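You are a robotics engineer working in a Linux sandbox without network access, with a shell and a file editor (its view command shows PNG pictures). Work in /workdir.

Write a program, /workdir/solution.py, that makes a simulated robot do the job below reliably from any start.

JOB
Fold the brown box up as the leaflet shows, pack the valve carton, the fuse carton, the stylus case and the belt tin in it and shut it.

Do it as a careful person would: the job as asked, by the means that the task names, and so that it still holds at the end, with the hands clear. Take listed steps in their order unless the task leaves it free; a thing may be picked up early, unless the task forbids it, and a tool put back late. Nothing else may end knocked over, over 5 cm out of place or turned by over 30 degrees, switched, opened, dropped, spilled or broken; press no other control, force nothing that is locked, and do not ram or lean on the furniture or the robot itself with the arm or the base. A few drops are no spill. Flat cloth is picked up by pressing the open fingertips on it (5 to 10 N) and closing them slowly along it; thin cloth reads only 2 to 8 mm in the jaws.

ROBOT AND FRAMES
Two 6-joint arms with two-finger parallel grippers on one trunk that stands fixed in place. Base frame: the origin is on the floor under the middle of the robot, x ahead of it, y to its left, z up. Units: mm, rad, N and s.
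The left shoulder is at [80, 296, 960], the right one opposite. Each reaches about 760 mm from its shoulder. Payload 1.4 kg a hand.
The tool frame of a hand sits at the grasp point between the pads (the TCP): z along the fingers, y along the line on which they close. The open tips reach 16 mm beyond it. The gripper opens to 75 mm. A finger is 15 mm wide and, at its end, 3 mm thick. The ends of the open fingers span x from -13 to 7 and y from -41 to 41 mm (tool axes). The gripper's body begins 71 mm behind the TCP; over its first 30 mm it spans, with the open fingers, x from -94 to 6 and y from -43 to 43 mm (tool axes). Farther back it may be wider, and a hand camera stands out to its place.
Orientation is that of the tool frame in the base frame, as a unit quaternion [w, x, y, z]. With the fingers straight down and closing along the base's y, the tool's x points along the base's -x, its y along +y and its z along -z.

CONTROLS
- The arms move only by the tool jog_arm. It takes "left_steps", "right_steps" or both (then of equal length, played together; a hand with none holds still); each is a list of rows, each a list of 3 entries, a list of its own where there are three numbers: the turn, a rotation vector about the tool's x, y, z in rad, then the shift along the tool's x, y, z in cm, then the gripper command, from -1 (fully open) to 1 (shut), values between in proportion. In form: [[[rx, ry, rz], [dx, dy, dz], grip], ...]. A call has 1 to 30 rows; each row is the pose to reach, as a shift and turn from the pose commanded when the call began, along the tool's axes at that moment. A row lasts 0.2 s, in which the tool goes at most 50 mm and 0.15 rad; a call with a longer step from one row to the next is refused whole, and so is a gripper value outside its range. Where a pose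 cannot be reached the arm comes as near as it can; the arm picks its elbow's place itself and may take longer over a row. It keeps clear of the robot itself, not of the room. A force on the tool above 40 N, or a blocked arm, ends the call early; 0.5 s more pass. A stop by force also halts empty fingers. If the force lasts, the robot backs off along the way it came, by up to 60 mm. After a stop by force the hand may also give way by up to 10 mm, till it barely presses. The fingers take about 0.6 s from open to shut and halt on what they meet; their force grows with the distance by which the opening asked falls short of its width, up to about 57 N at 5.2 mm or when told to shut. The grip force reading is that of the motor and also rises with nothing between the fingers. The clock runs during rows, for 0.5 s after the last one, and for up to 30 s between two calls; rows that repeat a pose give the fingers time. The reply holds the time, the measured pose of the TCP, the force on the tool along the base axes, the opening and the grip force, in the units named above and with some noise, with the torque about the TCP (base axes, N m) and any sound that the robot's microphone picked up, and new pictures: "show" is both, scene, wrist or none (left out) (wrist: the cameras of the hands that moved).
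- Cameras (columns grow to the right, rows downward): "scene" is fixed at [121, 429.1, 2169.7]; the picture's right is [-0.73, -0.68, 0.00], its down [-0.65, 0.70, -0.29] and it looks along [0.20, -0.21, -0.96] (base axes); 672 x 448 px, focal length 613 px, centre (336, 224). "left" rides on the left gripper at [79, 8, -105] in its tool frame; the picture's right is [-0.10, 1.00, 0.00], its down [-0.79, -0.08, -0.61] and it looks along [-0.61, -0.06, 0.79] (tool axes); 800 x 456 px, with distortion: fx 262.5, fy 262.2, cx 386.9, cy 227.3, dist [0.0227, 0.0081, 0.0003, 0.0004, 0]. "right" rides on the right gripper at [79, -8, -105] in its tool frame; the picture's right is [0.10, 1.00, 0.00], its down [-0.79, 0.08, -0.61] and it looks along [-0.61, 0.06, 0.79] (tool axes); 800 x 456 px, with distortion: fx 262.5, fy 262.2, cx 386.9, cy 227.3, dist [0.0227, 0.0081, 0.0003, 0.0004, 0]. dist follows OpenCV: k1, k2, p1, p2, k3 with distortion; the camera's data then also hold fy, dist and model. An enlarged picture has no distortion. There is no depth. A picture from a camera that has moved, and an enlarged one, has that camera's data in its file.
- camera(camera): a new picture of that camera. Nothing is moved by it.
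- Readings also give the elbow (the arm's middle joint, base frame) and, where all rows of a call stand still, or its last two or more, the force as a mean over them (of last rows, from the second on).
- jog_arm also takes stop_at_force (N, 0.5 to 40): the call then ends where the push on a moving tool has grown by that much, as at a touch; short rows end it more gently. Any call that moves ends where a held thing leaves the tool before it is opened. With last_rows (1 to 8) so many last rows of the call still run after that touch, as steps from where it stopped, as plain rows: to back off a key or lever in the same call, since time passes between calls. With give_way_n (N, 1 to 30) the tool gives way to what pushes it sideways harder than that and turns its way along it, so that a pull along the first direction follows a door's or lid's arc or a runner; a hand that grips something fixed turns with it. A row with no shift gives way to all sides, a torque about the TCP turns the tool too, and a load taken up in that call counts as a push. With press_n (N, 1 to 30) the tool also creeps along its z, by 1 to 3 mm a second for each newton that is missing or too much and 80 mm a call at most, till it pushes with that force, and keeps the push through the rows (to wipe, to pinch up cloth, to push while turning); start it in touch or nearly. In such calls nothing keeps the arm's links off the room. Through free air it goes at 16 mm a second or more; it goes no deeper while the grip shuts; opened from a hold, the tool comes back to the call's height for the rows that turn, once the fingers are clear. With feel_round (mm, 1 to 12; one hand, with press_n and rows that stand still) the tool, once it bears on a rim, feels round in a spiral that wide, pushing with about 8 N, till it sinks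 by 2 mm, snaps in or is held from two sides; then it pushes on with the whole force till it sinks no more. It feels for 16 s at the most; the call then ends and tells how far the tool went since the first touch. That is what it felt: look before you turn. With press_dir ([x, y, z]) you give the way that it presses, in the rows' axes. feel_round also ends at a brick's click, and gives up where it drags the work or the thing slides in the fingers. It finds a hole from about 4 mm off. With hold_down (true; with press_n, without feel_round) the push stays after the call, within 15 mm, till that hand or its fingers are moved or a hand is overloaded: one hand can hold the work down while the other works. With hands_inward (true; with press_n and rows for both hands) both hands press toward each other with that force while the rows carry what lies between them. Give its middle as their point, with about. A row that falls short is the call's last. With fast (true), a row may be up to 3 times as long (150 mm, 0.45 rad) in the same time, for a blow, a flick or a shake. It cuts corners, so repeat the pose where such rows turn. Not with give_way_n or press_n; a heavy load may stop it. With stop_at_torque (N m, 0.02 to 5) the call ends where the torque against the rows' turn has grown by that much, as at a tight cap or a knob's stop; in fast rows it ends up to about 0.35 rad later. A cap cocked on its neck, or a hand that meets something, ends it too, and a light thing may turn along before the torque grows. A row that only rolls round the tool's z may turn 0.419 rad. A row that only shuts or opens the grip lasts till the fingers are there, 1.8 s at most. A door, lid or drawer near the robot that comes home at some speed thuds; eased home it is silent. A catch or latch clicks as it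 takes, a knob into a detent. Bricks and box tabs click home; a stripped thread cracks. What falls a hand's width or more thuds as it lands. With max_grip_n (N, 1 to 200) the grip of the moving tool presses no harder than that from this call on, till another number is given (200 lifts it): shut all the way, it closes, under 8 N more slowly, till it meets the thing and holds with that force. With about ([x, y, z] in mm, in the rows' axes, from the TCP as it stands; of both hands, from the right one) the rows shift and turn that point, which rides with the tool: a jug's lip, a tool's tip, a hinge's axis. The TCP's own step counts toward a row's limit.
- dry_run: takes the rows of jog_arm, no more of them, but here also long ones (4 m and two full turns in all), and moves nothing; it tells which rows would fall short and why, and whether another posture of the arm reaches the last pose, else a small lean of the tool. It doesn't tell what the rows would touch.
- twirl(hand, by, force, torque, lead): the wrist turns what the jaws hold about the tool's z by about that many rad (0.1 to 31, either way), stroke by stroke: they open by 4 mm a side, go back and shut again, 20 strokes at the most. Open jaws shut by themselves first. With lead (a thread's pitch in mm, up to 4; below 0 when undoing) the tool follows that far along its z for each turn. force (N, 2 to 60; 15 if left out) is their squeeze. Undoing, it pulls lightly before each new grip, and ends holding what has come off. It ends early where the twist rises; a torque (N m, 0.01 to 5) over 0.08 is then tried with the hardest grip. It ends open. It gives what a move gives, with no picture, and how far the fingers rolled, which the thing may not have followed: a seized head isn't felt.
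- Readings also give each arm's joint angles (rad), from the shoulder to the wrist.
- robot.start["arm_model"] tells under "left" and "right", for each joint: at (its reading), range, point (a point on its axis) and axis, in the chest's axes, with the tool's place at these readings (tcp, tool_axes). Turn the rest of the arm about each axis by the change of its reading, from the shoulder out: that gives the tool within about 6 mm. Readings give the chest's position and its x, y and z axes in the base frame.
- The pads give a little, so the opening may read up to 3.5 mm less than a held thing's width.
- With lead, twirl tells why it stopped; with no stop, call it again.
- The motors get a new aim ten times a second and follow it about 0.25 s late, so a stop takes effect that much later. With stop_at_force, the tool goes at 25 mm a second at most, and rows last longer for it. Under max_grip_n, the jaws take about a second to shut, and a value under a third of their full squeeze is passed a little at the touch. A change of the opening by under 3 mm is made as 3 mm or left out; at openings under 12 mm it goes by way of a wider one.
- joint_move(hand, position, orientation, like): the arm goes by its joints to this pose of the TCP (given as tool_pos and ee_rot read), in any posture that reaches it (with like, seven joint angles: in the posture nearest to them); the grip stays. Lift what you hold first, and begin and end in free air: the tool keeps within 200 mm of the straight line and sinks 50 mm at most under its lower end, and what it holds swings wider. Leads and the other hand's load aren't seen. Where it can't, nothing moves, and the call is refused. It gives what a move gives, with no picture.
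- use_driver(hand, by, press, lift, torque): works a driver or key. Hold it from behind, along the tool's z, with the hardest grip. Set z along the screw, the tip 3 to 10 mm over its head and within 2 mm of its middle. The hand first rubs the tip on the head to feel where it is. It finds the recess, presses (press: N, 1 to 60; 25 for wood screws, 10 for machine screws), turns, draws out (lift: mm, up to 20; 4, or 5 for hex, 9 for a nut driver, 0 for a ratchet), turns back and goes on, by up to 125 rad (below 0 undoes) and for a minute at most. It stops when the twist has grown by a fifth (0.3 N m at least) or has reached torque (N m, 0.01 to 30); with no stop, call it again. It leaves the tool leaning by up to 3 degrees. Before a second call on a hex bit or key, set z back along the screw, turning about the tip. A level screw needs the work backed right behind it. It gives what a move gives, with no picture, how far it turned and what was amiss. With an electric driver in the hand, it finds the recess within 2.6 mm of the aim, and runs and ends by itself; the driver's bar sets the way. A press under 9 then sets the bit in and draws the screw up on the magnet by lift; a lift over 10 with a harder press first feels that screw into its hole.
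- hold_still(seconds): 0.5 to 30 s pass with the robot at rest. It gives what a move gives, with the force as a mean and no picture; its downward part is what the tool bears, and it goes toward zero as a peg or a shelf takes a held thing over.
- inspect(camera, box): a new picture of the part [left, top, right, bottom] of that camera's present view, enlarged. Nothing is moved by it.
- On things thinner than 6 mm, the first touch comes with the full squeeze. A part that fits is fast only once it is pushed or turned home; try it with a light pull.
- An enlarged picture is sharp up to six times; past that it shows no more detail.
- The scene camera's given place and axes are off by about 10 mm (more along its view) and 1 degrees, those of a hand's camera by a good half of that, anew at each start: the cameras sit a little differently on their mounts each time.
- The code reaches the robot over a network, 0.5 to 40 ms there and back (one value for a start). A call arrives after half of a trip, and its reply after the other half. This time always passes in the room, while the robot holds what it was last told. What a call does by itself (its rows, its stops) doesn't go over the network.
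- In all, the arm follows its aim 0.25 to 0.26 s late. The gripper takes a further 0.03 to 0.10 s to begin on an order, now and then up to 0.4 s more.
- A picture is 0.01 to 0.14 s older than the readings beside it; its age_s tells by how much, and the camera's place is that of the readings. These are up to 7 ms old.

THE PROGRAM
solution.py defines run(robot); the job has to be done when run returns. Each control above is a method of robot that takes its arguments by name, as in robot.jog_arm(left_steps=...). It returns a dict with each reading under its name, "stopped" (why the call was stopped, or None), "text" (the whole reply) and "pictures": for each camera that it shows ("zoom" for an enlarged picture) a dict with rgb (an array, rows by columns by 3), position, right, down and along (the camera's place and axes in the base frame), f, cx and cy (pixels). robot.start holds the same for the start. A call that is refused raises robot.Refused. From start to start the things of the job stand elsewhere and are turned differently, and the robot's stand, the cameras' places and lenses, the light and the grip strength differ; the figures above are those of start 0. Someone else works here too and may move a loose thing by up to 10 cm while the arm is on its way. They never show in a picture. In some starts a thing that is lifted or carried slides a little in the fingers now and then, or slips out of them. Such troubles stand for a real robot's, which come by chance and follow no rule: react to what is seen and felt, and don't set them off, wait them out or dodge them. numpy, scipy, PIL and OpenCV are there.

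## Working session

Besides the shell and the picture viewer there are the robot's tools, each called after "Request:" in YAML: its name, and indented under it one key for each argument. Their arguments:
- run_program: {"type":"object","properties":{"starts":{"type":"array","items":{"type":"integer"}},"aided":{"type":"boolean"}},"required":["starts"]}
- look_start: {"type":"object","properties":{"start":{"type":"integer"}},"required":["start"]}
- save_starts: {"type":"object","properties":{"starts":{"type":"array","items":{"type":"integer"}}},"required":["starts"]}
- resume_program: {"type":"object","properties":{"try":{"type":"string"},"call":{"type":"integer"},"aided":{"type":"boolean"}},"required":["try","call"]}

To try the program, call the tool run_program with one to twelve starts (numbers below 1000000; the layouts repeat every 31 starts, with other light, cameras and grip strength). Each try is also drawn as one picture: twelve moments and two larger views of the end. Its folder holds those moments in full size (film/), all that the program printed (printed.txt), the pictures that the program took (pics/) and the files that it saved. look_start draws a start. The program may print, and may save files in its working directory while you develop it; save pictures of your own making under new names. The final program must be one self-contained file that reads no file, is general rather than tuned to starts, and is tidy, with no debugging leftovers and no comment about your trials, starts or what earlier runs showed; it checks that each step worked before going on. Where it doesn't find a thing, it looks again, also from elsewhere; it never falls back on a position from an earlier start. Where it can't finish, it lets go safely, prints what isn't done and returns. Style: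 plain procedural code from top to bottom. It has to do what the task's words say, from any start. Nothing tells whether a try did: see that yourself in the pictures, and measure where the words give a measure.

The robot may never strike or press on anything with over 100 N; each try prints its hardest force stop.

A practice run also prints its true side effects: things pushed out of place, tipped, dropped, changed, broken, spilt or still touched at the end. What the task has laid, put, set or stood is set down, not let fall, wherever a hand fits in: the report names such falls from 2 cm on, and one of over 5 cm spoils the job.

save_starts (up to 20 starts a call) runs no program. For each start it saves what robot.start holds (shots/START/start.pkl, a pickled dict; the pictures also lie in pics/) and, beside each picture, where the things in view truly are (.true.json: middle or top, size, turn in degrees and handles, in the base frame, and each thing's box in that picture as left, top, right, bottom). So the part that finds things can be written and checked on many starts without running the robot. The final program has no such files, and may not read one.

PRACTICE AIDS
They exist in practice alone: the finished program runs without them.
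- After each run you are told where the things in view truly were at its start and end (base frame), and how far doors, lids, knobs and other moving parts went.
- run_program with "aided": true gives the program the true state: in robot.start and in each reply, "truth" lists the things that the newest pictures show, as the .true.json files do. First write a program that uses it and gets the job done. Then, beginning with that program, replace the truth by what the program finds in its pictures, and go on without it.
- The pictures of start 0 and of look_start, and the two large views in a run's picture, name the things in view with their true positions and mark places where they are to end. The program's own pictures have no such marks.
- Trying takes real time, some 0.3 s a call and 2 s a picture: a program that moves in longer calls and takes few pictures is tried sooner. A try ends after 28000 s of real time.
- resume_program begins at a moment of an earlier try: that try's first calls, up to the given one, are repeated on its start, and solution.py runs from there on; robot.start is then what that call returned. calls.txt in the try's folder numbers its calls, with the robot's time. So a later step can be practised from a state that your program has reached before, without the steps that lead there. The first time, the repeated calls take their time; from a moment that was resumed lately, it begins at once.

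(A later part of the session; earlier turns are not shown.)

```bash
cd /workdir && cat src/z_run.py dev/hooks.py dev/mkres.py mk2.sh; cat runs/072_start2/log.txt | cut -c1-260 | sed -n 38,130p
```

```text
# ---------------------------------------------------------------- the job

def begin(robot):
    S.robot, S.reading, S.heard, S.adrift, S.carrying = robot, robot.start, '', set(), None
    S.errors = {hand: np.zeros(15) for hand in HANDS}
    S.first_joints = {hand: read_joints(hand) for hand in HANDS}
    S.command, S.joints, S.aim, S.lag = {}, {}, {}, {}
    for hand in HANDS:
        take_over(hand, OPEN)
    S.angles, S.farthest = dict(FLAT), 520


def get_clear():
    """Lets go of whatever the hands hold or press on, and takes them out of the way."""
    for hand in ('right', 'left'):
        for length in (50, 25, 10):
            try:
                move(hand, [way(S.aim[hand].pose, min(OPEN, opening(hand) + 22), rows=4)], frame=WORLD)
                move(hand, [way(eased(hand, backed_out(S.aim[hand].pose, length)), stride=15)], frame=WORLD)
                park(hand)
                break
            except Setback as setback:
                print(f'While getting clear: {setback}')


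def attempt(what, step, *arguments):
    """Tries a step until it reports that it is done; after a setback the hands get clear and the box is looked at anew."""
    shaken = False
    for _ in range(6):
        try:
            if shaken:
                look(doubtful={name: (0, 100) for name in arguments if name in PANELS})
            shaken = False
            if step(*arguments):
                return True
        except Setback as setback:
            print(f'While trying to {what}: {setback}')
            get_clear()
            shaken = step is not survey
    return False


def run(robot):
    begin(robot)
    steps = [('find the box and measure the arms', survey),
             ('fold the left side up', fold_flap, 'left side'),
             ('fold the right side up', fold_flap, 'right side'),
             ('fold the ears in', fold_ears),
             ('raise the front wall', raise_front_wall),
             ('roll the front wall over the ears', roll_front_wall),
             ('lock the tabs', lock_tabs),
             ('fold the left wing', flatten_wing, 'left lid wing'),
             ('fold the right wing', flatten_wing, 'right lid wing'),
             ("fold the lid's flap", fold_flap, 'lid flap'),
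             ('raise the back wall', raise_back_wall)]
    for index, (what, step, *arguments) in enumerate(steps):
        if not attempt(what, step, *arguments):
            get_clear()
            print('Not done: ' + '; '.join(what for what, *_ in steps[index:]) + '.')
            return
    for hand in HANDS:
        park(hand)


# ======== development only
import pickle, time, traceback, sys, zlib, base64
np.set_printoptions(precision=0, suppress=True, linewidth=200)
D = SimpleNamespace(calls=0, truth={}, seen={}, t0=time.time(), step=-1, first=0, last=99, states={}, log=open('log.txt', 'w'), views=[], rows=0)
SHORT = dict(zip(NAMES[1:], 'FW WT IW BW LID FL LS LB LF LW RS RB RF RW'.split()))
_ask, _run, _attempt, _look, _arrange, _calibrate, _table_picture, _match_box = ask, run, attempt, look, arrange, calibrate, table_picture, match_box
def log(*a): print(*a, file=D.log, flush=True)
def nums(v): return '[' + ' '.join(f'{x:.0f}' for x in v) + ']'
def ask(control, **k):
    D.calls += 1
    r = _ask(control, **k); s = ''
    for t in r.get('truth', []):
        D.truth[t['name']] = t; n = t['name'][10:]
        if n in SHORT and abs(t['now'] - D.seen.get(n, 0)) > 1.5: D.seen[n] = t['now']; s += f" {SHORT[n]}{t['now']:.0f}"
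        if n not in SHORT and 'centre' in t and t['name'] != 'brown box inside':
            c = np.r_[t['centre'], t.get('yaw', 0), t.get('tilt', 0)]
            if abs(c - D.seen.get(t['name'], c if t['name'] != 'brown box' else 0)).max() > 1.5: s += f" {t['name'].split()[0]}{nums(c)}"; D.seen[t['name']] = c
            D.seen.setdefault(t['name'], c)
    names = [f for f in (sys._getframe(i).f_code.co_name for i in range(1, 8) if i < len(traceback.extract_stack())) if f not in ('send', 'play', 'move', 'attempt', 'run', '<module>', '<listcomp>')]
    R = getattr(S, 'box', WORLD)[:3, :3].T
    for h in HANDS:
        if h + '_steps' in k: s = f" {h[0].upper()} d{nums(R @ (true_pose(h) - S.aim[h].pose)[:3, 3])} F{nums(R @ r[h + '_contact_force'])} g{opening(h)}/{squeeze(h):.0f}" + s
    if r.get('heard'): s += f" HEARD {r['heard']}"
    if r.get('stopped'): s += f" STOP {r['stopped'][:80]}"
    log(f"#{D.calls} {'<'.join(names[:2])}{s}")
    return r
def match_box(view, doubtful, *a):
    fit = _match_box(view, doubtful, *a)
    log(f'   fit match {fit.match:.2f} support {fit.support} doubt {fit.place_doubt:.1f}', {SHORT[n]: (round(fit.angles[n]), round(fit.doubt[n], 1)) for n in doubtful})
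    D.views.append((D.calls, view.pose, S.box, dict(S.angles), doubtful, {h: (true_pose(h), opening(h)) for h in HANDS}, dict(D.truth)))
    return fit
def look(*a, **k):
    _look(*a, **k); b = D.truth.get('brown box'); s = ''
    if b:
        s = 'err ' + nums(planar(S.box) - planar(on_table(*b['centre'][:2], b['yaw']) @ shift([0, 1.9, 0])))
        s += ''.join(f" {SHORT[n]}{S.angles[n]:.0f}/{D.seen[n]:.0f}" for n in D.seen if n in SHORT and abs(S.angles[n] - D.seen[n]) > 3)
    log('   LOOK', nums(planar(S.box)), s)
def arrange(w, *a, **k):
    c = _arrange(w, *a, **k); log('   PLAN', nums(planar(S.box)), f'margin {margins(planar(S.box)[None], c)[0]:.0f} worth {c.worth}', getattr(getattr(c, 'flap', 0), 'camera_side', '')); return c
def state(): return zlib.compress(pickle.dumps(({k: v for k, v in vars(S).items() if k != 'robot' and k != 'reading'}, D.calls, D.seen, {k: v for k, v in S.reading.items() if k not in ('pictures', 'truth')})))
def attempt(what, *a):
    D.step += 1
    if not D.first <= D.step <= D.last: return True
    D.states[D.step] = state(); log(f'== {D.step} {what}'); c = D.calls
    ok = _attempt(what, *a); D.states[D.step + 1] = state(); D.summary.append(f'{D.step}:{D.calls - c}' + ('' if ok else ' FAILED')); return ok
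def calibrate(shots, tips):
    D.cost = _calibrate(shots, tips); return D.cost
def table_picture(shots):
    c = _table_picture(shots); log('   CAL', len(shots), f'cost {D.cost:.0f}', *[S.errors[h].round(1).tolist() for h in HANDS]); np.save('map.npy', c.astype('f2')); return c
def run(robot):
    D.summary = []
    try: _run(robot)
    except Exception: print(traceback.format_exc()[-900:])
    pickle.dump((D.states, D.views), open('states.pkl', 'wb'))
    print(' '.join(D.summary), f'real {time.time()-D.t0:.0f}s cpu {time.process_time():.0f}s')
"""mkres.py RUN FIRST [LAST]: solution.py that goes on from the start of step FIRST of that run"""
import sys,pickle,zlib,base64,glob,os
run=glob.glob(f'/workdir/runs/{sys.argv[1]}*')[0];first=int(sys.argv[2]);last=int(sys.argv[3]) if len(sys.argv)>3 else 99
blob=pickle.load(open(run+'/states.pkl','rb'))[0][first]
open('/workdir/dev/resume.py','w').write(f'''
def begin(robot):
    st, D.calls, D.seen, S.reading = pickle.loads(zlib.decompress(base64.b64decode({base64.b64encode(blob)!r})))
    vars(S).update(st); S.robot = robot; D.first, D.last = {first}, {last}
''')
os.system('/workdir/mk2.sh dev/hooks.py '+' '.join(sys.argv[4:])+' dev/resume.py');print('resume',os.path.basename(run),'call',pickle.loads(zlib.decompress(blob))[1])
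#!/bin/bash
cd /workdir; cat src/*.py "$@" > solution.py; python3 -m py_compile solution.py; python3 -m pyflakes solution.py 2>/dev/null | head
#37 ask<travel R d[-1 1 -1] F[0 -1 0] g75.1/0
   CAL 16 cost 51 [0.0, -0.1, -0.3, 2.4, -0.8, 2.8, 10.8, 2.7, -3.3, -2.5, -1.2, -5.2, 0.3, 0.1, -0.3] [0.3, 0.3, 0.1, -1.3, 1.3, 3.5, -5.4, -1.4, 2.1, 2.6, -7.1, 1.6, -0.0, -0.3, 0.3]
== 1 fold the left side up
   PLAN [435 161 8] margin 15 worth 0 90
#38 ask<travel L d[-2 2 -2] F[2 0 1] g75.1/0
#39 ask<land L d[-3 1 -2] F[1 -1 17] g75.1/0
#40 ask<pry L d[-2 2 -2] F[-4 0 17] g67.7/14
#41 ask<pry L d[1 2 -4] F[2 -1 14] g50.3/0 LS8
#42 ask<pry L d[-7 0 1] F[2 -2 6] g74.7/0
#43 ask<land L d[-3 -1 -2] F[0 -2 18] g74.7/0
#44 ask<pry L d[-3 -0 -1] F[-5 -0 17] g68.5/10
#45 ask<pry L d[-3 1 -1] F[-6 1 16] g56.2/2 LS55
#46 ask<pry L d[-7 -0 1] F[0 -1 6] g74.7/0 brown[437 161 741 8 0] LS25
#47 ask<raise_flap L d[0 -2 2] F[-0 -0 -2] g75.1/0
#48 ask<travel L d[0 -0 0] F[3 -3 -0] g75.1/0
#49 ask<snapshot
   fit match 0.92 support 165 doubt 0.4 {'LS': (27, np.float64(0.8))}
   LOOK [440 161 8] err [3 -2 0]
   PLAN [440 161 8] margin 17 worth 0 90
#50 ask<travel L d[-2 0 -1] F[-1 4 1] g59.9/0
#51 ask<fold_flap L d[2 -1 2] F[3 -3 -2] g3.0/11 brown[443 160 742 9 0] LS66
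#52 ask<set_jaws L d[3 -0 2] F[-0 1 -0] g3.0/10
#53 ask<set_jaws L d[1 0 1] F[0 -1 -1] g12.9/0 brown[463 166 742 10 0] LS34
#54 ask<set_jaws L d[0 0 1] F[1 -1 0] g0.0/38
#55 ask<get_clear R d[-2 1 -1] F[0 -0 1] g75.1/0
#56 ask<get_clear R d[-0 1 2] F[1 -1 -1] g75.1/0
#57 ask<travel R d[-1 -0 -2] F[0 1 -0] g75.1/0
#58 ask<get_clear L d[0 1 1] F[-0 -1 -2] g21.8/0
#59 ask<get_clear L d[-1 -0 1] F[2 0 -1] g21.8/0
#60 ask<travel L d[1 0 1] F[1 0 -0] g74.7/0
#61 ask<travel L d[2 -3 -1] F[-5 3 -2] g74.7/0
#62 ask<snapshot
   fit match 0.91 support 165 doubt 0.4 {'LS': (35, np.float64(0.6))}
   LOOK [466 166 10] err [3 -2 -0]
   PLAN [466 166 10] margin 23 worth 0 90
#63 ask<travel L d[-1 2 -1] F[1 1 1] g59.6/0
#64 ask<fold_flap L d[2 0 2] F[-2 2 -1] g3.3/8 brown[469 163 743 10 1] LS66
#65 ask<set_jaws L d[2 0 2] F[0 -1 -1] g3.3/8
#66 ask<set_jaws L d[1 1 1] F[-0 -0 -0] g13.3/0 brown[487 169 742 10 0] LS36
#67 ask<set_jaws L d[-1 2 1] F[0 -1 -0] g0.0/36 brown[493 170 741 10 0] LS34
#68 ask<get_clear R d[-1 -0 -2] F[-1 0 -0] g75.1/0
#69 ask<get_clear R d[0 1 2] F[0 -1 -2] g75.1/0
#70 ask<travel R d[-2 0 -1] F[-0 1 -1] g75.1/0
#71 ask<get_clear L d[-1 1 1] F[-0 0 -1] g21.8/0
#72 ask<get_clear L d[0 -1 1] F[2 -3 -2] g21.8/0
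#73 ask<travel L d[0 0 2] F[1 0 -1] g75.1/0
#74 ask<travel L d[1 -1 0] F[-2 1 -0] g75.1/0
#75 ask<snapshot
   fit match 0.90 support 168 doubt 0.4 {'LS': (36, np.float64(0.6))}
   LOOK [495 170 10] err [3 -2 0]
   PLAN [495 170 10] margin 26 worth 0 90
#76 ask<travel L d[-0 1 -1] F[-1 0 1] g59.6/0
#77 ask<fold_flap L d[3 -2 3] F[4 -4 -3] g3.0/10 brown[498 167 743 10 1] LS67
#78 ask<set_jaws L d[3 -1 3] F[0 -1 -1] g3.0/10
#79 ask<set_jaws L d[1 -2 2] F[-0 -1 -0] g12.9/0 brown[516 171 742 11 0] LS38
#80 ask<set_jaws L d[0 -1 2] F[0 -0 -1] g0.0/38 brown[524 173 741 11 0] LS34
#81 ask<get_clear R d[-2 0 -1] F[-0 0 1] g75.1/0
#82 ask<get_clear R d[0 -0 2] F[1 -1 -1] g75.1/0
#83 ask<travel R d[-1 0 -2] F[-1 1 1] g75.1/0
#84 ask<get_clear L d[-1 -0 1] F[-0 -1 -0] g21.8/0
#85 ask<get_clear L d[0 -1 0] F[1 1 -1] g21.8/0
#86 ask<travel L d[1 -0 1] F[-1 -0 -2] g74.7/0
#87 ask<travel L d[0 -2 1] F[-2 2 -1] g74.7/0
#88 ask<snapshot
   fit match 0.23 support 34 doubt 1.5 {'LS': (94, np.float64(1.2))}
   fit match 0.84 support 160 doubt 0.4 {'LS': (36, np.float64(0.6))}
   LOOK [526 172 11] err [3 -3 -0]
#89 ask<travel L d[-3 -0 -2] F[-9 3 -0] g74.7/0
#90 ask<move_box L d[-2 -0 -3] F[3 -2 12] g74.4/0
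#91 ask<slide_to L d[18 -4 -1] F[-2 0 10] g74.4/0 brown[513 174 741 11 0]
#92 ask<move_box L d[-1 1 -0] F[4 -2 -1] g74.7/0
#93 ask<travel L d[-1 1 -0] F[2 -1 -0] g74.7/0
#94 ask<snapshot
   fit match 0.86 support 177 doubt 0.3 {}
   LOOK [515 172 11] err [2 -4 -0]
#95 ask<travel L d[-1 0 -1] F[0 0 -0] g74.7/0
#96 ask<move_box L d[-1 1 -2] F[6 -3 11] g74.7/0
#97 ask<slide_to L d[16 -2 -1] F[-1 -0 10] g74.4/0 brown[508 174 741 11 0]
#98 ask<move_box L d[-0 -0 1] F[8 -3 -1] g74.7/0
#99 ask<travel L d[-3 1 1] F[-1 1 -0] g74.7/0
#100 ask<snapshot
   fit match 0.84 support 169 doubt 0.3 {}
   LOOK [510 174 11] err [3 -2 -0]
   PLAN [510 174 11] margin 16 worth 0 90
#101 ask<travel L d[-1 2 -1] F[-0 -1 1] g59.9/0
#102 ask<fold_flap L d[3 -1 4] F[1 -2 -1] g3.0/8 brown[512 171 744 11 1] LS66
#103 ask<set_jaws L d[3 -0 3] F[0 -0 -1] g3.0/8
#104 ask<set_jaws L d[1 -1 2] F[1 0 1] g12.9/0 brown[523 174 747 12 2] LS41
#105 ask<set_jaws L d[3 -0 4] F[1 -2 0] g1.9/50 brown[512 172 741 11 0] LS69
#106 ask<fold_flap L d[3 -0 3] F[-3 2 1] g1.9/50 LS81
#107 ask<slide_to L d[8 -2 4] F[1 -1 1] g1.9/50 brown[389 321 741 -3 0]
   PLAN [382 328 -3] margin 22 worth 0 
#108 ask<fold_flap L d[3 2 4] F[-2 0 2] g1.9/50 brown[382 324 741 -3 0] LS137 LB-2 LF-2
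```

```bash
cd /workdir && cat runs/072_start2/log.txt | cut -c1-200 | sed -n 131,330p | grep -v "ask<travel\|ask<get_clear\|snapshot" | head -120; grep -n "def face\|def fold\|def lift\|def ratchet" dev/*.py | head
```

```text
#109 ask<fold_flap L d[-0 2 4] F[2 -0 4] g1.9/51 brown[380 325 742 -3 0] LS82
#110 ask<fold_flap L d[1 2 4] F[-2 -1 1] g1.9/50 LS137
#111 ask<fold_flap L d[-0 2 4] F[0 -1 9] g1.9/50 LS82
#112 ask<fold_flap L d[1 2 4] F[2 -0 1] g1.9/50 LS137
#113 ask<fold_flap L d[0 2 4] F[1 -0 6] g1.9/50 LS82
#114 ask<set_jaws L d[-1 2 2] F[-0 -1 2] g30.0/0 LS77
#115 ask<leave_hold L d[0 1 2] F[1 -1 -1] g30.0/0
   fit match 0.79 support 161 doubt 0.5 {'LS': (76, np.float64(0.4))}
   LOOK [382 327 -3] err [2 -1 -1]
== 2 fold the right side up
   PLAN [382 327 -3] margin 26 worth 0 90
#119 ask<land L d[-2 -3 -3] F[-0 -0 17] g74.7/0
#120 ask<pry L d[-1 -2 -4] F[6 0 17] g67.0/14
#121 ask<pry L d[-8 -4 -7] F[3 0 16] g36.6/0 RS9
#122 ask<pry L d[7 -2 -0] F[-3 -1 6] g74.7/0
#123 ask<land L d[1 -2 -3] F[-6 0 18] g74.7/0
#124 ask<pry L d[-1 -2 -5] F[7 -2 16] g66.2/14
#125 ask<pry L d[-3 -4 -5] F[4 -1 9] g46.2/0 brown[371 327 741 -3 0] RS23
#126 ask<pry L d[4 -2 -1] F[-5 -1 5] g74.7/0
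#127 ask<raise_flap L d[1 -1 1] F[4 -0 -2] g75.1/0
   fit match 0.87 support 136 doubt 0.7 {'RS': (20, np.float64(1.7))}
   LOOK [371 329 -3] err [1 -0 -0]
   PLAN [371 329 -3] margin 26 worth 0 90
#131 ask<land L d[-2 -3 -3] F[-4 -0 17] g74.7/0
#132 ask<pry L d[-2 -2 -4] F[2 -0 17] g67.0/7
#133 ask<pry L d[-5 -2 -4] F[1 -1 7] g44.8/0 brown[353 331 741 -5 0] RS57
#134 ask<pry L d[1 -2 -1] F[-8 0 7] g74.7/0 brown[351 331 741 -5 0] RS32
#135 ask<raise_flap L d[0 -1 1] F[2 -1 -2] g75.1/0
   fit match 0.91 support 151 doubt 0.7 {'RS': (27, np.float64(2.6))}
   LOOK [352 333 -5] err [1 0 -0] RS27/32
   PLAN [352 333 -5] margin 26 worth 0 90
#139 ask<fold_flap L d[-4 -0 -1] F[-1 0 0] g3.0/8 brown[347 332 744 -5 1] RS66
#140 ask<set_jaws L d[-4 -0 -0] F[-1 -0 0] g3.0/8
#141 ask<set_jaws L d[-2 0 0] F[-2 0 -0] g12.9/0 brown[326 335 742 -7 0] RS37
#142 ask<set_jaws L d[-0 0 -0] F[1 0 0] g0.0/39 brown[319 336 742 -7 0] RS31
   fit match 0.90 support 137 doubt 0.5 {'RS': (26, np.float64(1.9))}
   LOOK [321 336 -7] err [2 -2 -0] RS26/31
   PLAN [321 336 -7] margin 26 worth 0 90
#152 ask<fold_flap L d[-4 1 -0] F[-5 -0 0] g3.0/10 brown[317 336 743 -7 1] RS67
#153 ask<set_jaws L d[-4 1 -0] F[-0 0 -0] g3.0/10
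#154 ask<set_jaws L d[-1 1 1] F[1 0 -0] g12.9/0 brown[306 339 746 -8 4] RS38
#155 ask<set_jaws L d[-3 1 1] F[1 0 0] g3.7/7 brown[315 338 743 -8 1] RS64
   fit match 0.81 support 163 doubt 0.4 {'RS': (32, np.float64(2.7))}
   LOOK [306 341 -9] err [2 -1 0] RS32/36
   PLAN [306 341 -9] margin 15 worth 0 90
#165 ask<fold_flap L d[-5 1 1] F[-1 -1 -0] g2.2/50 brown[301 341 744 -9 2] RS67
#166 ask<set_jaws L d[-5 1 2] F[-1 -1 -1] g2.2/50
#167 ask<fold_flap L d[-3 1 1] F[5 -1 0] g2.2/50 RS78
#168 ask<slide_to L d[-6 -0 0] F[-7 -1 1] g2.2/49 brown[326 350 744 -9 2]
   PLAN [334 352 -10] margin 26 worth 0 
#169 ask<fold_flap L d[-2 0 -1] F[-0 0 2] g2.2/50 brown[325 352 742 -10 0] RS137 RB-2 RF-2
#170 ask<fold_flap L d[-2 0 1] F[2 1 0] g2.2/50 brown[331 351 745 -10 1] RS81
#171 ask<fold_flap L d[-2 -0 -1] F[-0 -0 1] g2.2/50 brown[326 351 742 -10 0] RS137
#172 ask<fold_flap L d[-2 -0 -1] F[-4 0 1] g2.2/50 brown[331 351 743 -10 1] RS82
#173 ask<fold_flap L d[-2 0 -0] F[1 -1 2] g2.2/50 brown[327 352 742 -10 0] RS137
#174 ask<fold_flap L d[-1 0 -0] F[-4 -0 -0] g2.2/50 brown[331 351 743 -10 1] RS82
#175 ask<set_jaws L d[-1 0 -0] F[-2 -0 0] g30.0/0 RS77
#176 ask<leave_hold L d[0 -0 1] F[1 -0 -2] g30.0/0
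   fit match 0.92 support 130 doubt 0.7 {'RS': (79, np.float64(0.6))}
   LOOK [333 354 -10] err [1 1 0]
== 3 fold the ears in
   fit match 0.83 support 156 doubt 0.4 {}
   LOOK [334 352 -10] err [3 -0 -0]
   fit match 0.82 support 155 doubt 0.4 {}
   LOOK [334 352 -10] err [2 -1 -0]
   fit match 0.91 support 170 doubt 0.4 {}
   LOOK [334 352 -10] err [3 -1 -0]
   fit match 0.80 support 150 doubt 0.4 {}
   LOOK [334 352 -10] err [3 -1 -0]
   fit match 0.86 support 162 doubt 0.4 {}
   LOOK [334 352 -10] err [3 -0 -0]
dev/e21.py:1:def fold1(f,B1=None,B2=None,top=92,lam=20,**k):
dev/ops.py:28:def face(f,lam=20,t0=None):
dev/ops.py:39:def fold(f,B1=None,B2=None,top=140,lam=20):
dev/ops2.py:14:def ratchet(f,d,t0,tilt,N=22,F=12,push=3,n=6):
dev/ops2.py:24:def lift(f,tilts=(16,28),F=12,N=21):
dev/ops2.py:28:def face(f,t0,lam=20):
dev/ops2.py:36:def fold(f,B1=None,B2=None,top=138,lam=20,**k):
dev/pin.py:11:def ratchet2(f,d,t0,tilt,N=19,F=12,push=3):
```

```bash
cd /workdir && cat dev/lid4_ok.py | head -150; wc dev/lid4_ok.py dev/y.py dev/ops2.py
```

```text
EX=np.array([1.,0,0]);EY=np.array([0,1.,0])
def el(D): return np.array([0,cos(D),sin(D)])
def nl(D): return np.array([0,-sin(D),cos(D)])
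def lidp(x,bw,lid,s,d=-1.4): return np.array([x,69,1.4])+48*el(bw)+s*el(bw+lid)+d*nl(bw+lid)
def flapp(x,lid,fl,rho): return lidp(x,90,lid,129,0)+rho*el(90+lid+fl)-1.4*nl(90+lid+fl)
def peek():
    call('camera',camera='left');s=state();call('camera',camera='right');print('    ',s,state())
def onA(a,ax,roll,g=75):
    """hand with the front edge of finger A at a; axis elevation ax; roll 0: finger B to the left, camera to the front"""
    u=el(ax);j=-EX*cos(roll)+nl(ax)*sin(roll);c=nl(ax)*cos(roll)+EX*sin(roll);R=np.c_[c,np.cross(-u,c),-u]
    T=pose(R,a+j*g/2-6*c);return T,ap(inv(T),a),ap(inv(T),a+j*g)
def raiser(x,bw,lid,F,roll=0,side=0,s=74,**k):
    D=bw+lid;ax=max(82,D-35)
    a=lidp(x,bw,lid,129)-44*el(ax) if D<ax else lidp(x,bw,lid,np.interp(D,[82,110],[85,s]))
    T,A,B=onA(a,ax,roll);f=F*nl(max(D,88)+10)
    return W(T,75,f+side*EX,(A*F+B*side*1.5)/(F+side*1.5),**k)
def wallhold(side=0,N=15,x=15,**k): return W(rhand(np.array([x,-58,50.5]),-56,0,beta=0),0,np.array([-side,3.*(N>5),-N]),**k)
def closelid(b0=34,l0=17,w0=64):
    T0=inv(S.B)@raiser(-55,b0,l0,1)[0];T0[1,3]+=16;travel('left',T0,75,z=200)
    T=inv(S.B)@wallhold()[0];travel('right',up(T,25),0);play(right=[W(up(T,8),0,n=2),W(T,n=3),wallhold(N=4,n=2)]);play('hold',right=[wallhold(n=5)])
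    play('raise',left=[raiser(-55,a,b,F) for a,b,F in lin(14,(b0,90),(l0,26),(1.8,2.8))]);peek()
    play('roll',left=[raiser(-55,90,26,2.8,r) for r in (5,10,15,15)]);peek()
    xa=lambda xb,r:xb+75*cos(r)
    P=list(lin(3,(-127,-108),(15,18),(0,1.5)))+list(lin(6,(-108,-90),(18,27),(1.5,7)))+[(-90,27,7)]
    play('wing',left=[raiser(xa(xb,r),90,26,2.4,r,F) for xb,r,F in P],right=[wallhold(.7*F) for _,_,F in P]);peek()
    play('down',left=[raiser(xa(-90,27),90,b,3.2,27,7) for b in (31,36,41,46,51,55,55)]);peek()
    play('loose',left=[raiser(xa(-92,27),90,56,4.5,27,0,n=4),raiser(-32,90,56,4.5,12,n=3)],right=[wallhold(0,n=4)]);peek()
def keeper(x,lid,s,ax,roll,g,N,H=0,beta=0,**k):
    a=lidp(x-6*sin(-roll),90,lid,s);T,A,B=onA(a,ax,roll,g);T=about(rotv(T[:3,1]*rad(-beta)),a)@T;return W(T,g,np.array([0,-H,-N]),(A*N+B*H)/(N+H+1e-6),**k)
def backer(x,lid,N,H,s=50,**k):
    a=lidp(x,90,lid,s);d=np.array([x,71.5,38])-a;return keeper(x,lid,s,90+deg(np.arctan2(d[2],d[1])),-90,np.linalg.norm(d),N,H,beta=14,**k)
def poker(x,lid,fl,F,off=O,rho=28,**k):
    p=flapp(x,lid,fl,rho);r=np.array([x,69,49.4])-p;return W(rhand(p+off,-48,0,beta=0),0,F*r/np.linalg.norm(r)-.5*Z*(F>0),**k)
def edger(x,lid,fl,F,e=12,off=O,ax=None,**k):
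    """closed fingers, the outer face on the flap's free edge, the tip e beyond it"""
    ax=ax or max(100,lid+fl-90+24);p=flapp(x,lid,fl,39.6);r=np.array([x,69,49.4])-p
    return W(rhand(p+off-e*el(ax-10)-np.array([0,2.3,0]),90-ax,0,beta=0),0,F*r/np.linalg.norm(r),**k)
def horn(x,y,z,F,lean=24,D=0,**k): return W(rhand(np.array([x,y,z]),-lean,0,beta=0),0,np.array([0,F,-D]),**k)
def pusher(x,bw,lid,s,f,g=0,ax=55,**k):
    D=bw+lid;beta=np.interp(D,[50,120],[27,14]);a=lidp(x,bw,lid,s) if D>ax+10 else lidp(x,bw,lid,129)-(129-s)*el(ax+10)
    a=a+2.3*cos(np.clip(D-ax-10,0,90))*EY;T,A,B=onA(a+6*EX,ax,-90,g);T=about(rotv(T[:3,1]*rad(-beta)),a)@T;return W(T,g,f,A,**k)
def tuck(x=-10):
    resetbox();b0,l0=33,17
    T0=inv(S.B)@pusher(x,b0,l0,105,O)[0];T0[1,3]+=22;travel('left',T0,0,z=200)
    T=inv(S.B)@wallhold(x=x)[0];travel('right',up(T,25),0);play(right=[W(up(T,8),0,n=2),W(T,n=3),wallhold(N=4,x=x,n=2)]);play('hold',right=[wallhold(x=x,n=5)])
    play('raise',left=[pusher(x,a,b,s,F*nl(max(a+b,65)+10)) for a,b,s,F in lin(14,(b0,90),(l0,30),(105,76),(1.5,2.6))]);peek()
    play('lower',left=[pusher(x,90,b,s,F*el(d),g) for b,s,F,d,g in lin(10,(30,58),(76,50),(2.6,4.2),(220,268),(0,60))]+[backer(x,58,4.2,0,n=3)]);peek();resetbox()
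    T=inv(S.B)@S.aim['right'][0];play('unload',right=[W(T,n=4),W(up(T,7),n=2),W(pose(np.eye(3),[0,-55,14])@T,v=15)]);peek();resetbox()
    if 20<ang('LID')<45:return
    P=[(46,1),(54,2),(62,3),(70,3.8),(78,4.4),(86,4.8),(94,5.2)]
    def tipat(fl):
        p=flapp(x,64,fl,39.6);return p[1]-2,max(57,p[2]-14)
    play(right=[horn(x,-118,tipat(46)[1],0,n=2),horn(x,-104,tipat(46)[1],0,n=2)]);peek()
    play('tuck',left=[backer(x,60,4.2,F*.7,n=2) for _,F in P],right=[horn(x,*tipat(fl),F,D=F*.22,n=2) for fl,F in P]);peek()
    play('dip',left=[backer(x,64,5.5,4,n=7)],right=[horn(x,-49,56,5.5,n=4),horn(x,-50,42,5.5,n=3)]);peek();resetbox()
    play('in',left=[backer(x,74,10,1,n=4),backer(x,80,14,0,n=4)],right=[horn(x,-54,42,2,n=4),horn(x,-54,42,0,n=4)]);peek();resetbox()
    play('free',left=[backer(x,86,12,0,n=4)],right=[horn(x,-62,58,0,n=4),horn(x,-80,100,0,n=4)]);peek();resetbox()
    T=inv(S.B)@S.aim['left'][0];play('off',left=[W(T,n=5),W(up(T,90),v=10)]);peek();call('hold_still',seconds=15);peek()
def run(robot):
    resume(robot)
    try: tuck()
    finally: save()
   62   188  4965 dev/lid4_ok.py
   95   360  5800 dev/y.py
   70   228  5388 dev/ops2.py
  227   776 16153 total
```

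```bash
cd /workdir && sed -n 1,60p dev/ops2.py; grep -n "def play" -A32 dev/y.py | head -60; ls runs | tail -5; head -c 1500 runs/072_start2/calls.txt; echo; sed -n 51p runs/072_start2/calls.txt | head -c 3000
```

```text
class Flap:
    def __init__(s,key,H,out,L,cam,h='left'):
        s.key=key;s.H=np.r_[H,0];s.out=out;s.u=azv(out);s.L=L;s.cam=cam;s.h=h;s.y=np.sign(s.P(0,0,0)[:3,1]@s.u)
    def P(s,d,a,g,z=2.8): return tool(s.H+s.u*(-d+g/2*cos(a))+Z*(z+g/2*sin(a)),s.cam,a,s.out+180)
    def W(s,d,a,g,N=0,push=0,z=2.8,ask=None,share=1,**k): return W(s.P(d,a,g,z),g if ask is None else ask,-N*Z-push*s.u,[0,-s.y*g/2*share,0],**k)
    def G(s,th,r): return tool(s.H+[0,0,1.4]+r*(Z*sin(th)+s.u*cos(th)),s.cam,th-90,s.out+180)
    def go(s,tag,ways,**k): return play(tag,**{s.h:ways},**k)
def stuck(f,d,t0,a0,a):
    """flap angle and gap when the edge, met at angle t0 with tilt a0, stays on the same spot of the finger"""
    e=-(d+f.L*cos(t0))*sin(a0)+f.L*sin(t0)*cos(a0);th=a+deg(np.arcsin(min(1,(e+d*sin(a))/f.L)));return th,d*cos(a)+f.L*cos(th-a)
def land(f,d,a,N,share=1):
    f.go(None,[f.W(d,a,75,z=12,v=15),f.W(d,a,75,z=8,n=2)])
    f.go(None,[f.W(d,a,75,z=2,n=3),f.W(d,a,75,3,z=2,n=2,share=share),f.W(d,a,75,N,n=4,share=share)])
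def ratchet(f,d,t0,tilt,N=22,F=12,push=3,n=6):
    _,g=stuck(f,d,t0,-2.5,-2.5)
    f.go('close',[f.W(d,-2.5,g,N,push,ask=0,share=.5),f.W(d,-2.5,g,N,push,ask=0,share=.5,n=4)],grip=F)
    ways=[f.W(d,a,stuck(f,d,t0,-2.5,a)[1],N,push,ask=0) for a in np.linspace(-2.5,tilt,n+1)[1:]];th=stuck(f,d,t0,-2.5,tilt)[0]
    f.go(f'tilt th{th:.0f}',ways,grip=F)
    f.go('back',[f.W(d,tilt-5,75,10,n=2),f.W(d,-2.5,75,10,n=4,share=.5),f.W(d,-2.5,75,N,n=2,share=.5)]);return .57*(th-9)
def over(f,d,a0,a1,N=24,F=20,push=4,top=138):
    g1=d*sin(180-top)/sin(top-a1)-4
    f.go('over',[f.W(d,a,g,N,push*s,ask=g-4) for s,a,g in zip(np.minimum(1,np.linspace(.3,2,10)),np.minimum(a1,np.linspace(a0,a1+(a1-a0)*.5,10)),np.linspace(72,g1,10))]+[f.W(d,a1,g1,N,push,ask=g1-4,n=2)],grip=F)
    f.go('open',[f.W(d,a1,75,12,n=5),f.W(d,a0,75,0,z=6,n=3)])
def lift(f,tilts=(16,28),F=12,N=21):
    d=min(27,75-f.L-7);travel(f.h,f.P(d,-2.5,75,30),75);land(f,d,-2.5,N,.4);t=0
    for a in tilts:t=ratchet(f,d,t,a,N,F)
    f.go(None,[f.W(d,-2.5,75,0,z=3,n=3)]);resetbox()
def face(f,t0,lam=20):
    L=f.L;a=min(18,(L*sin(t0)-1.5)/cos(lam));ax=f.u*sin(lam)+Z*cos(lam);y=-f.u*cos(lam)+Z*sin(lam)
    def at(th,g,off=O): return tool(f.H+L*(f.u*cos(th)+Z*sin(th))-a*ax+y*g/2+off,f.cam,-lam,f.out+180)
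    need=lambda th:(a*cos(th+lam)+2.8)/sin(th+lam)
    f.go(None,[W(at(t0,60,f.u*14+Z*8),60,v=12),W(at(t0,60,f.u*10),60,n=2),W(at(t0,need(t0)+8),need(t0)+8,n=6)])
    f.go('shut',[W(at(th,need(th)),need(th)-3 if need(th)>11 else 0) for th in np.linspace(t0,90-lam,7)]+[W(f.G(90-lam,L-a),0),W(f.G(90-lam,L-a),0,n=2)]);return L-a
def carry(f,r,B,th=86):
    A=S.B;n=nsteps(A,B,20,.08);f.go('carry',[W(f.G(th,r),n=2)]+[W(inv(A)@between(A,B,k/n)@f.G(th,r)) for k in range(1,n+1)]);S.B=B
def fold(f,B1=None,B2=None,top=138,lam=20,**k):
    lift(f,**k);r=face(f,max(8,ang(f.key)),lam)
    if B1 is not None:carry(f,r,B1)
    for c in range(3):
        f.go('fold',[W(f.G(t,r)) for t in np.r_[np.arange(84,top,6.5),top,top]])
        f.go(None,[W(f.G(t,r)) for t in np.r_[np.arange(top,84,-6.5),84]])
    if B2 is not None:carry(f,r,B2)
    f.go(None,[W(f.G(82,r),30),W(f.G(82,r),30,n=2)])
    f.go('off',[W(f.G(82,r+35),v=12)]);resetbox()
def hold(h,p,cam,lean=0,toward=None,N=15,gap=0):
    T=tool([*p,3.5],cam,lean,cam if toward is None else toward);travel(h,up(T,30),gap);play('hold',**{h:[W(up(T,8),v=15),W(T,n=3),W(T,f=-3*Z,n=2),W(T,f=-N*Z,n=3)]});return T
def unhold(h,T): play(**{h:[W(T,n=3),W(up(T,70))]})
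def ear(h,sx,sy,side=84,top=140,times=3):
    u=np.array([sx*cos(side),0,sin(side)]);w=np.array([-sx*sin(side),0,cos(side)]);e0=np.array([0,sy,0.]);H=np.array([96.5*sx,65.8*sy,1.4]);rho=32 if sx<0 else 42
    def at(psi):
        e=e0*cos(psi)+w*sin(psi);x=e*sx;return pose(np.c_[x,np.cross(-u,x),-u],H+u*23+e*rho)
    travel(h,up(at(0),45),36);play('grip',**{h:[W(at(0),v=15),W(at(0)),W(at(0),0),W(at(0),0,n=3)]})
    for c in range(times):
        play('ear',**{h:[W(at(p)) for p in np.arange(6 if c==0 else 86,top+1,6)]+[W(at(top))]})
        play(**{h:[W(at(p)) for p in np.arange(top,79,-6)]})
    play('off',**{h:[W(at(80),30),W(at(80),30,n=2),W(up(at(80),45),v=15)]})
def roll(h='right',beta=15,x=0,show=None):
    def T(y,z,lam,g):
        R=tool(O,180,lam,-90)[:3,:3]@ry(-beta);j=R[:,1]*np.sign(R[1,1]);return pose(R,np.array([x,y,z])-j*g/2)
    arc=lambda r,a:(-69-r*cos(a)-2*sin(a),1.4+r*sin(a)-2*cos(a))
48:def play(tag=None,grip=200,show=None,opts={},**ways):
49-    rows={h:rowsof(h,w) for h,w in ways.items()};n=max(len(r) for r in rows.values())
50-    for h in rows: rows[h]+=rows[h][-1:]*(n-len(rows[h]))
51-    for a in range(0,n,30):
52-        k=dict(opts,max_grip_n=grip)
53-        for h in rows:
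54-            I=inv(S.cmd[h]);k[h+'_steps']=[[logr((I@T)[:3,:3]).tolist(),((I@T)[:3,3]/10).tolist(),float(np.clip(1-2*g/75,-1,1))] for T,g in rows[h][a:a+30]]
55-            S.cmd[h]=rows[h][a:a+30][-1][0]
56-        if show and a+30>=n:k['show']=show
57-        r=call('jog_arm',**k)
58-        if any('out of reach' in kk for kk in r):raise RuntimeError('short')
59-        if r['stopped']:
60-            for h in HANDS:S.cmd[h]=measured(r,h);S.aim[h]=(tipw(h),S.aim[h][1],O,O)
61-            S.log.pop();snap();break
62-    if tag is not None:
63-        print(f"#{len(S.log)-1+S.n0}",tag,' '.join(f"{h[0].upper()} d{S.B[:3,:3].T@(tipw(h)-S.aim[h][0])[:3,3]} F{np.round(S.B[:3,:3].T@r[h+'_contact_force']).astype(int)} g{r[h+'_finger_gap']}/{r[h+'_gripper_force']:.0f}" for h in rows),state())
64-    return r
65-SH={'left side':'LS','right side':'RS','left front ear':'LF','left back ear':'LB','right front ear':'RF','right back ear':'RB','front wall':'FW','wall top':'WT','inner wall':'IW','back wall':'BW','lid':'LID','left lid wing':'LW','right lid wing':'RW','lid flap':'FL'}
66-def ang(k):
67-    n=[a for a,b in SH.items() if b==k][0];v=S.truth.get('brown box '+n);return v['now'] if v else 0
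68-SEEN={}
69-def state():
70-    T={t['name']:t for t in S.last.get('truth',[])};seen=SEEN;s=''
71-    for k,v in SH.items():
72-        if 'brown box '+k in T and abs(T['brown box '+k]['now']-seen.get(v,0))>1.5:seen[v]=T['brown box '+k]['now'];s+=f" {v}{seen[v]:.0f}"
73-    b=T.get('brown box')
74-    if b:
75-        c=np.r_[b['centre'],b['yaw'],b['tilt']]
76-        if abs(c-seen.get('box',0)).max()>1.5:seen['box']=c;s+=f" box{c[0]:.0f},{c[1]:.0f},{c[2]:.0f},y{c[3]:.0f},t{c[4]:.0f}"
77-    return s
78-def zoomat(P,half,cam='scene'):
79-    p=S.scene;d=(S.B@np.r_[P,1])[:3]-p['position'];z=d@p['along'];u=d@p['right']/z*p['f']+p['cx'];v=d@p['down']/z*p['f']+p['cy'];s=half/z*p['f']
80-    H,Wd=p['rgb'].shape[:2];w=s*1.5;u=np.clip(u,w,Wd-w);v=np.clip(v,s,H-s)
071_start0
071_start11
071_start24
071_start4
072_start2
1 1.3 s joint_move
2 2.4 s joint_move
3 4.7 s jog_arm
4 4.8 s camera
5 12.6 s jog_arm
6 12.6 s camera
7 20.2 s jog_arm
8 21.4 s jog_arm
9 21.4 s camera
10 24.9 s jog_arm
11 25.0 s camera
12 30.6 s jog_arm
13 30.6 s camera
14 37.0 s jog_arm
15 37.0 s camera
16 42.1 s jog_arm
17 42.1 s camera
18 48.3 s jog_arm
19 48.3 s camera
20 55.9 s jog_arm
21 55.9 s camera
22 64.8 s jog_arm
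23 68.6 s jog_arm
24 68.6 s camera
25 77.0 s jog_arm
26 77.0 s camera
27 87.0 s jog_arm
28 87.0 s camera
29 92.2 s jog_arm
30 92.2 s camera
31 102.1 s jog_arm
32 102.1 s camera
33 108.2 s jog_arm
34 108.2 s camera
35 116.9 s jog_arm
36 116.9 s camera
37 127.3 s jog_arm
38 132.7 s jog_arm
39 135.7 s jog_arm
40 137.2 s jog_arm
41 139.6 s jog_arm
42 141.3 s jog_arm
43 144.1 s jog_arm
44 145.6 s jog_arm
45 147.4 s jog_arm
46 149.3 s jog_arm
47 150.8 s jog_arm
48 154.0 s jog_arm
49 154.0 s camera
50 157.8 s jog_arm
51 162.2 s jog_arm
52 163.5 s jog_arm
53 164.9 s jog_arm
54 166.8 s jog_arm
55 168.2 s jog_arm
56 169.5 s jog_arm
57 171.0 s jog_arm
58 172.8 s jog_arm
59 174.1 s jog_arm
60 178.5 s jog_arm
61 181.4 s jog_arm
62 181.5 s camera
63 185.6 s jog_arm
64 190.1 s jog_arm
65 191.4 s jog_arm
66 192.8 s jog_arm
67 194.7 s jog_arm
68 196.0 s jog_arm
69 197.4 s jog_arm
70 198.9 s jog_arm
71 200.7 s jog_arm
72 202.0 s jog_arm
73 206.2 s jog_arm
74 209.1 s jog_arm
75 209.1 s camera
76 213.2 s jog_arm
77 217.6 s jog_arm
78 218.9 s jog_arm
79 220.3 s jog_arm
80 222.0 s jog_arm
81 223.3 s jog_arm
82 224.7 s jog_ar
51 162.2 s jog_arm
```

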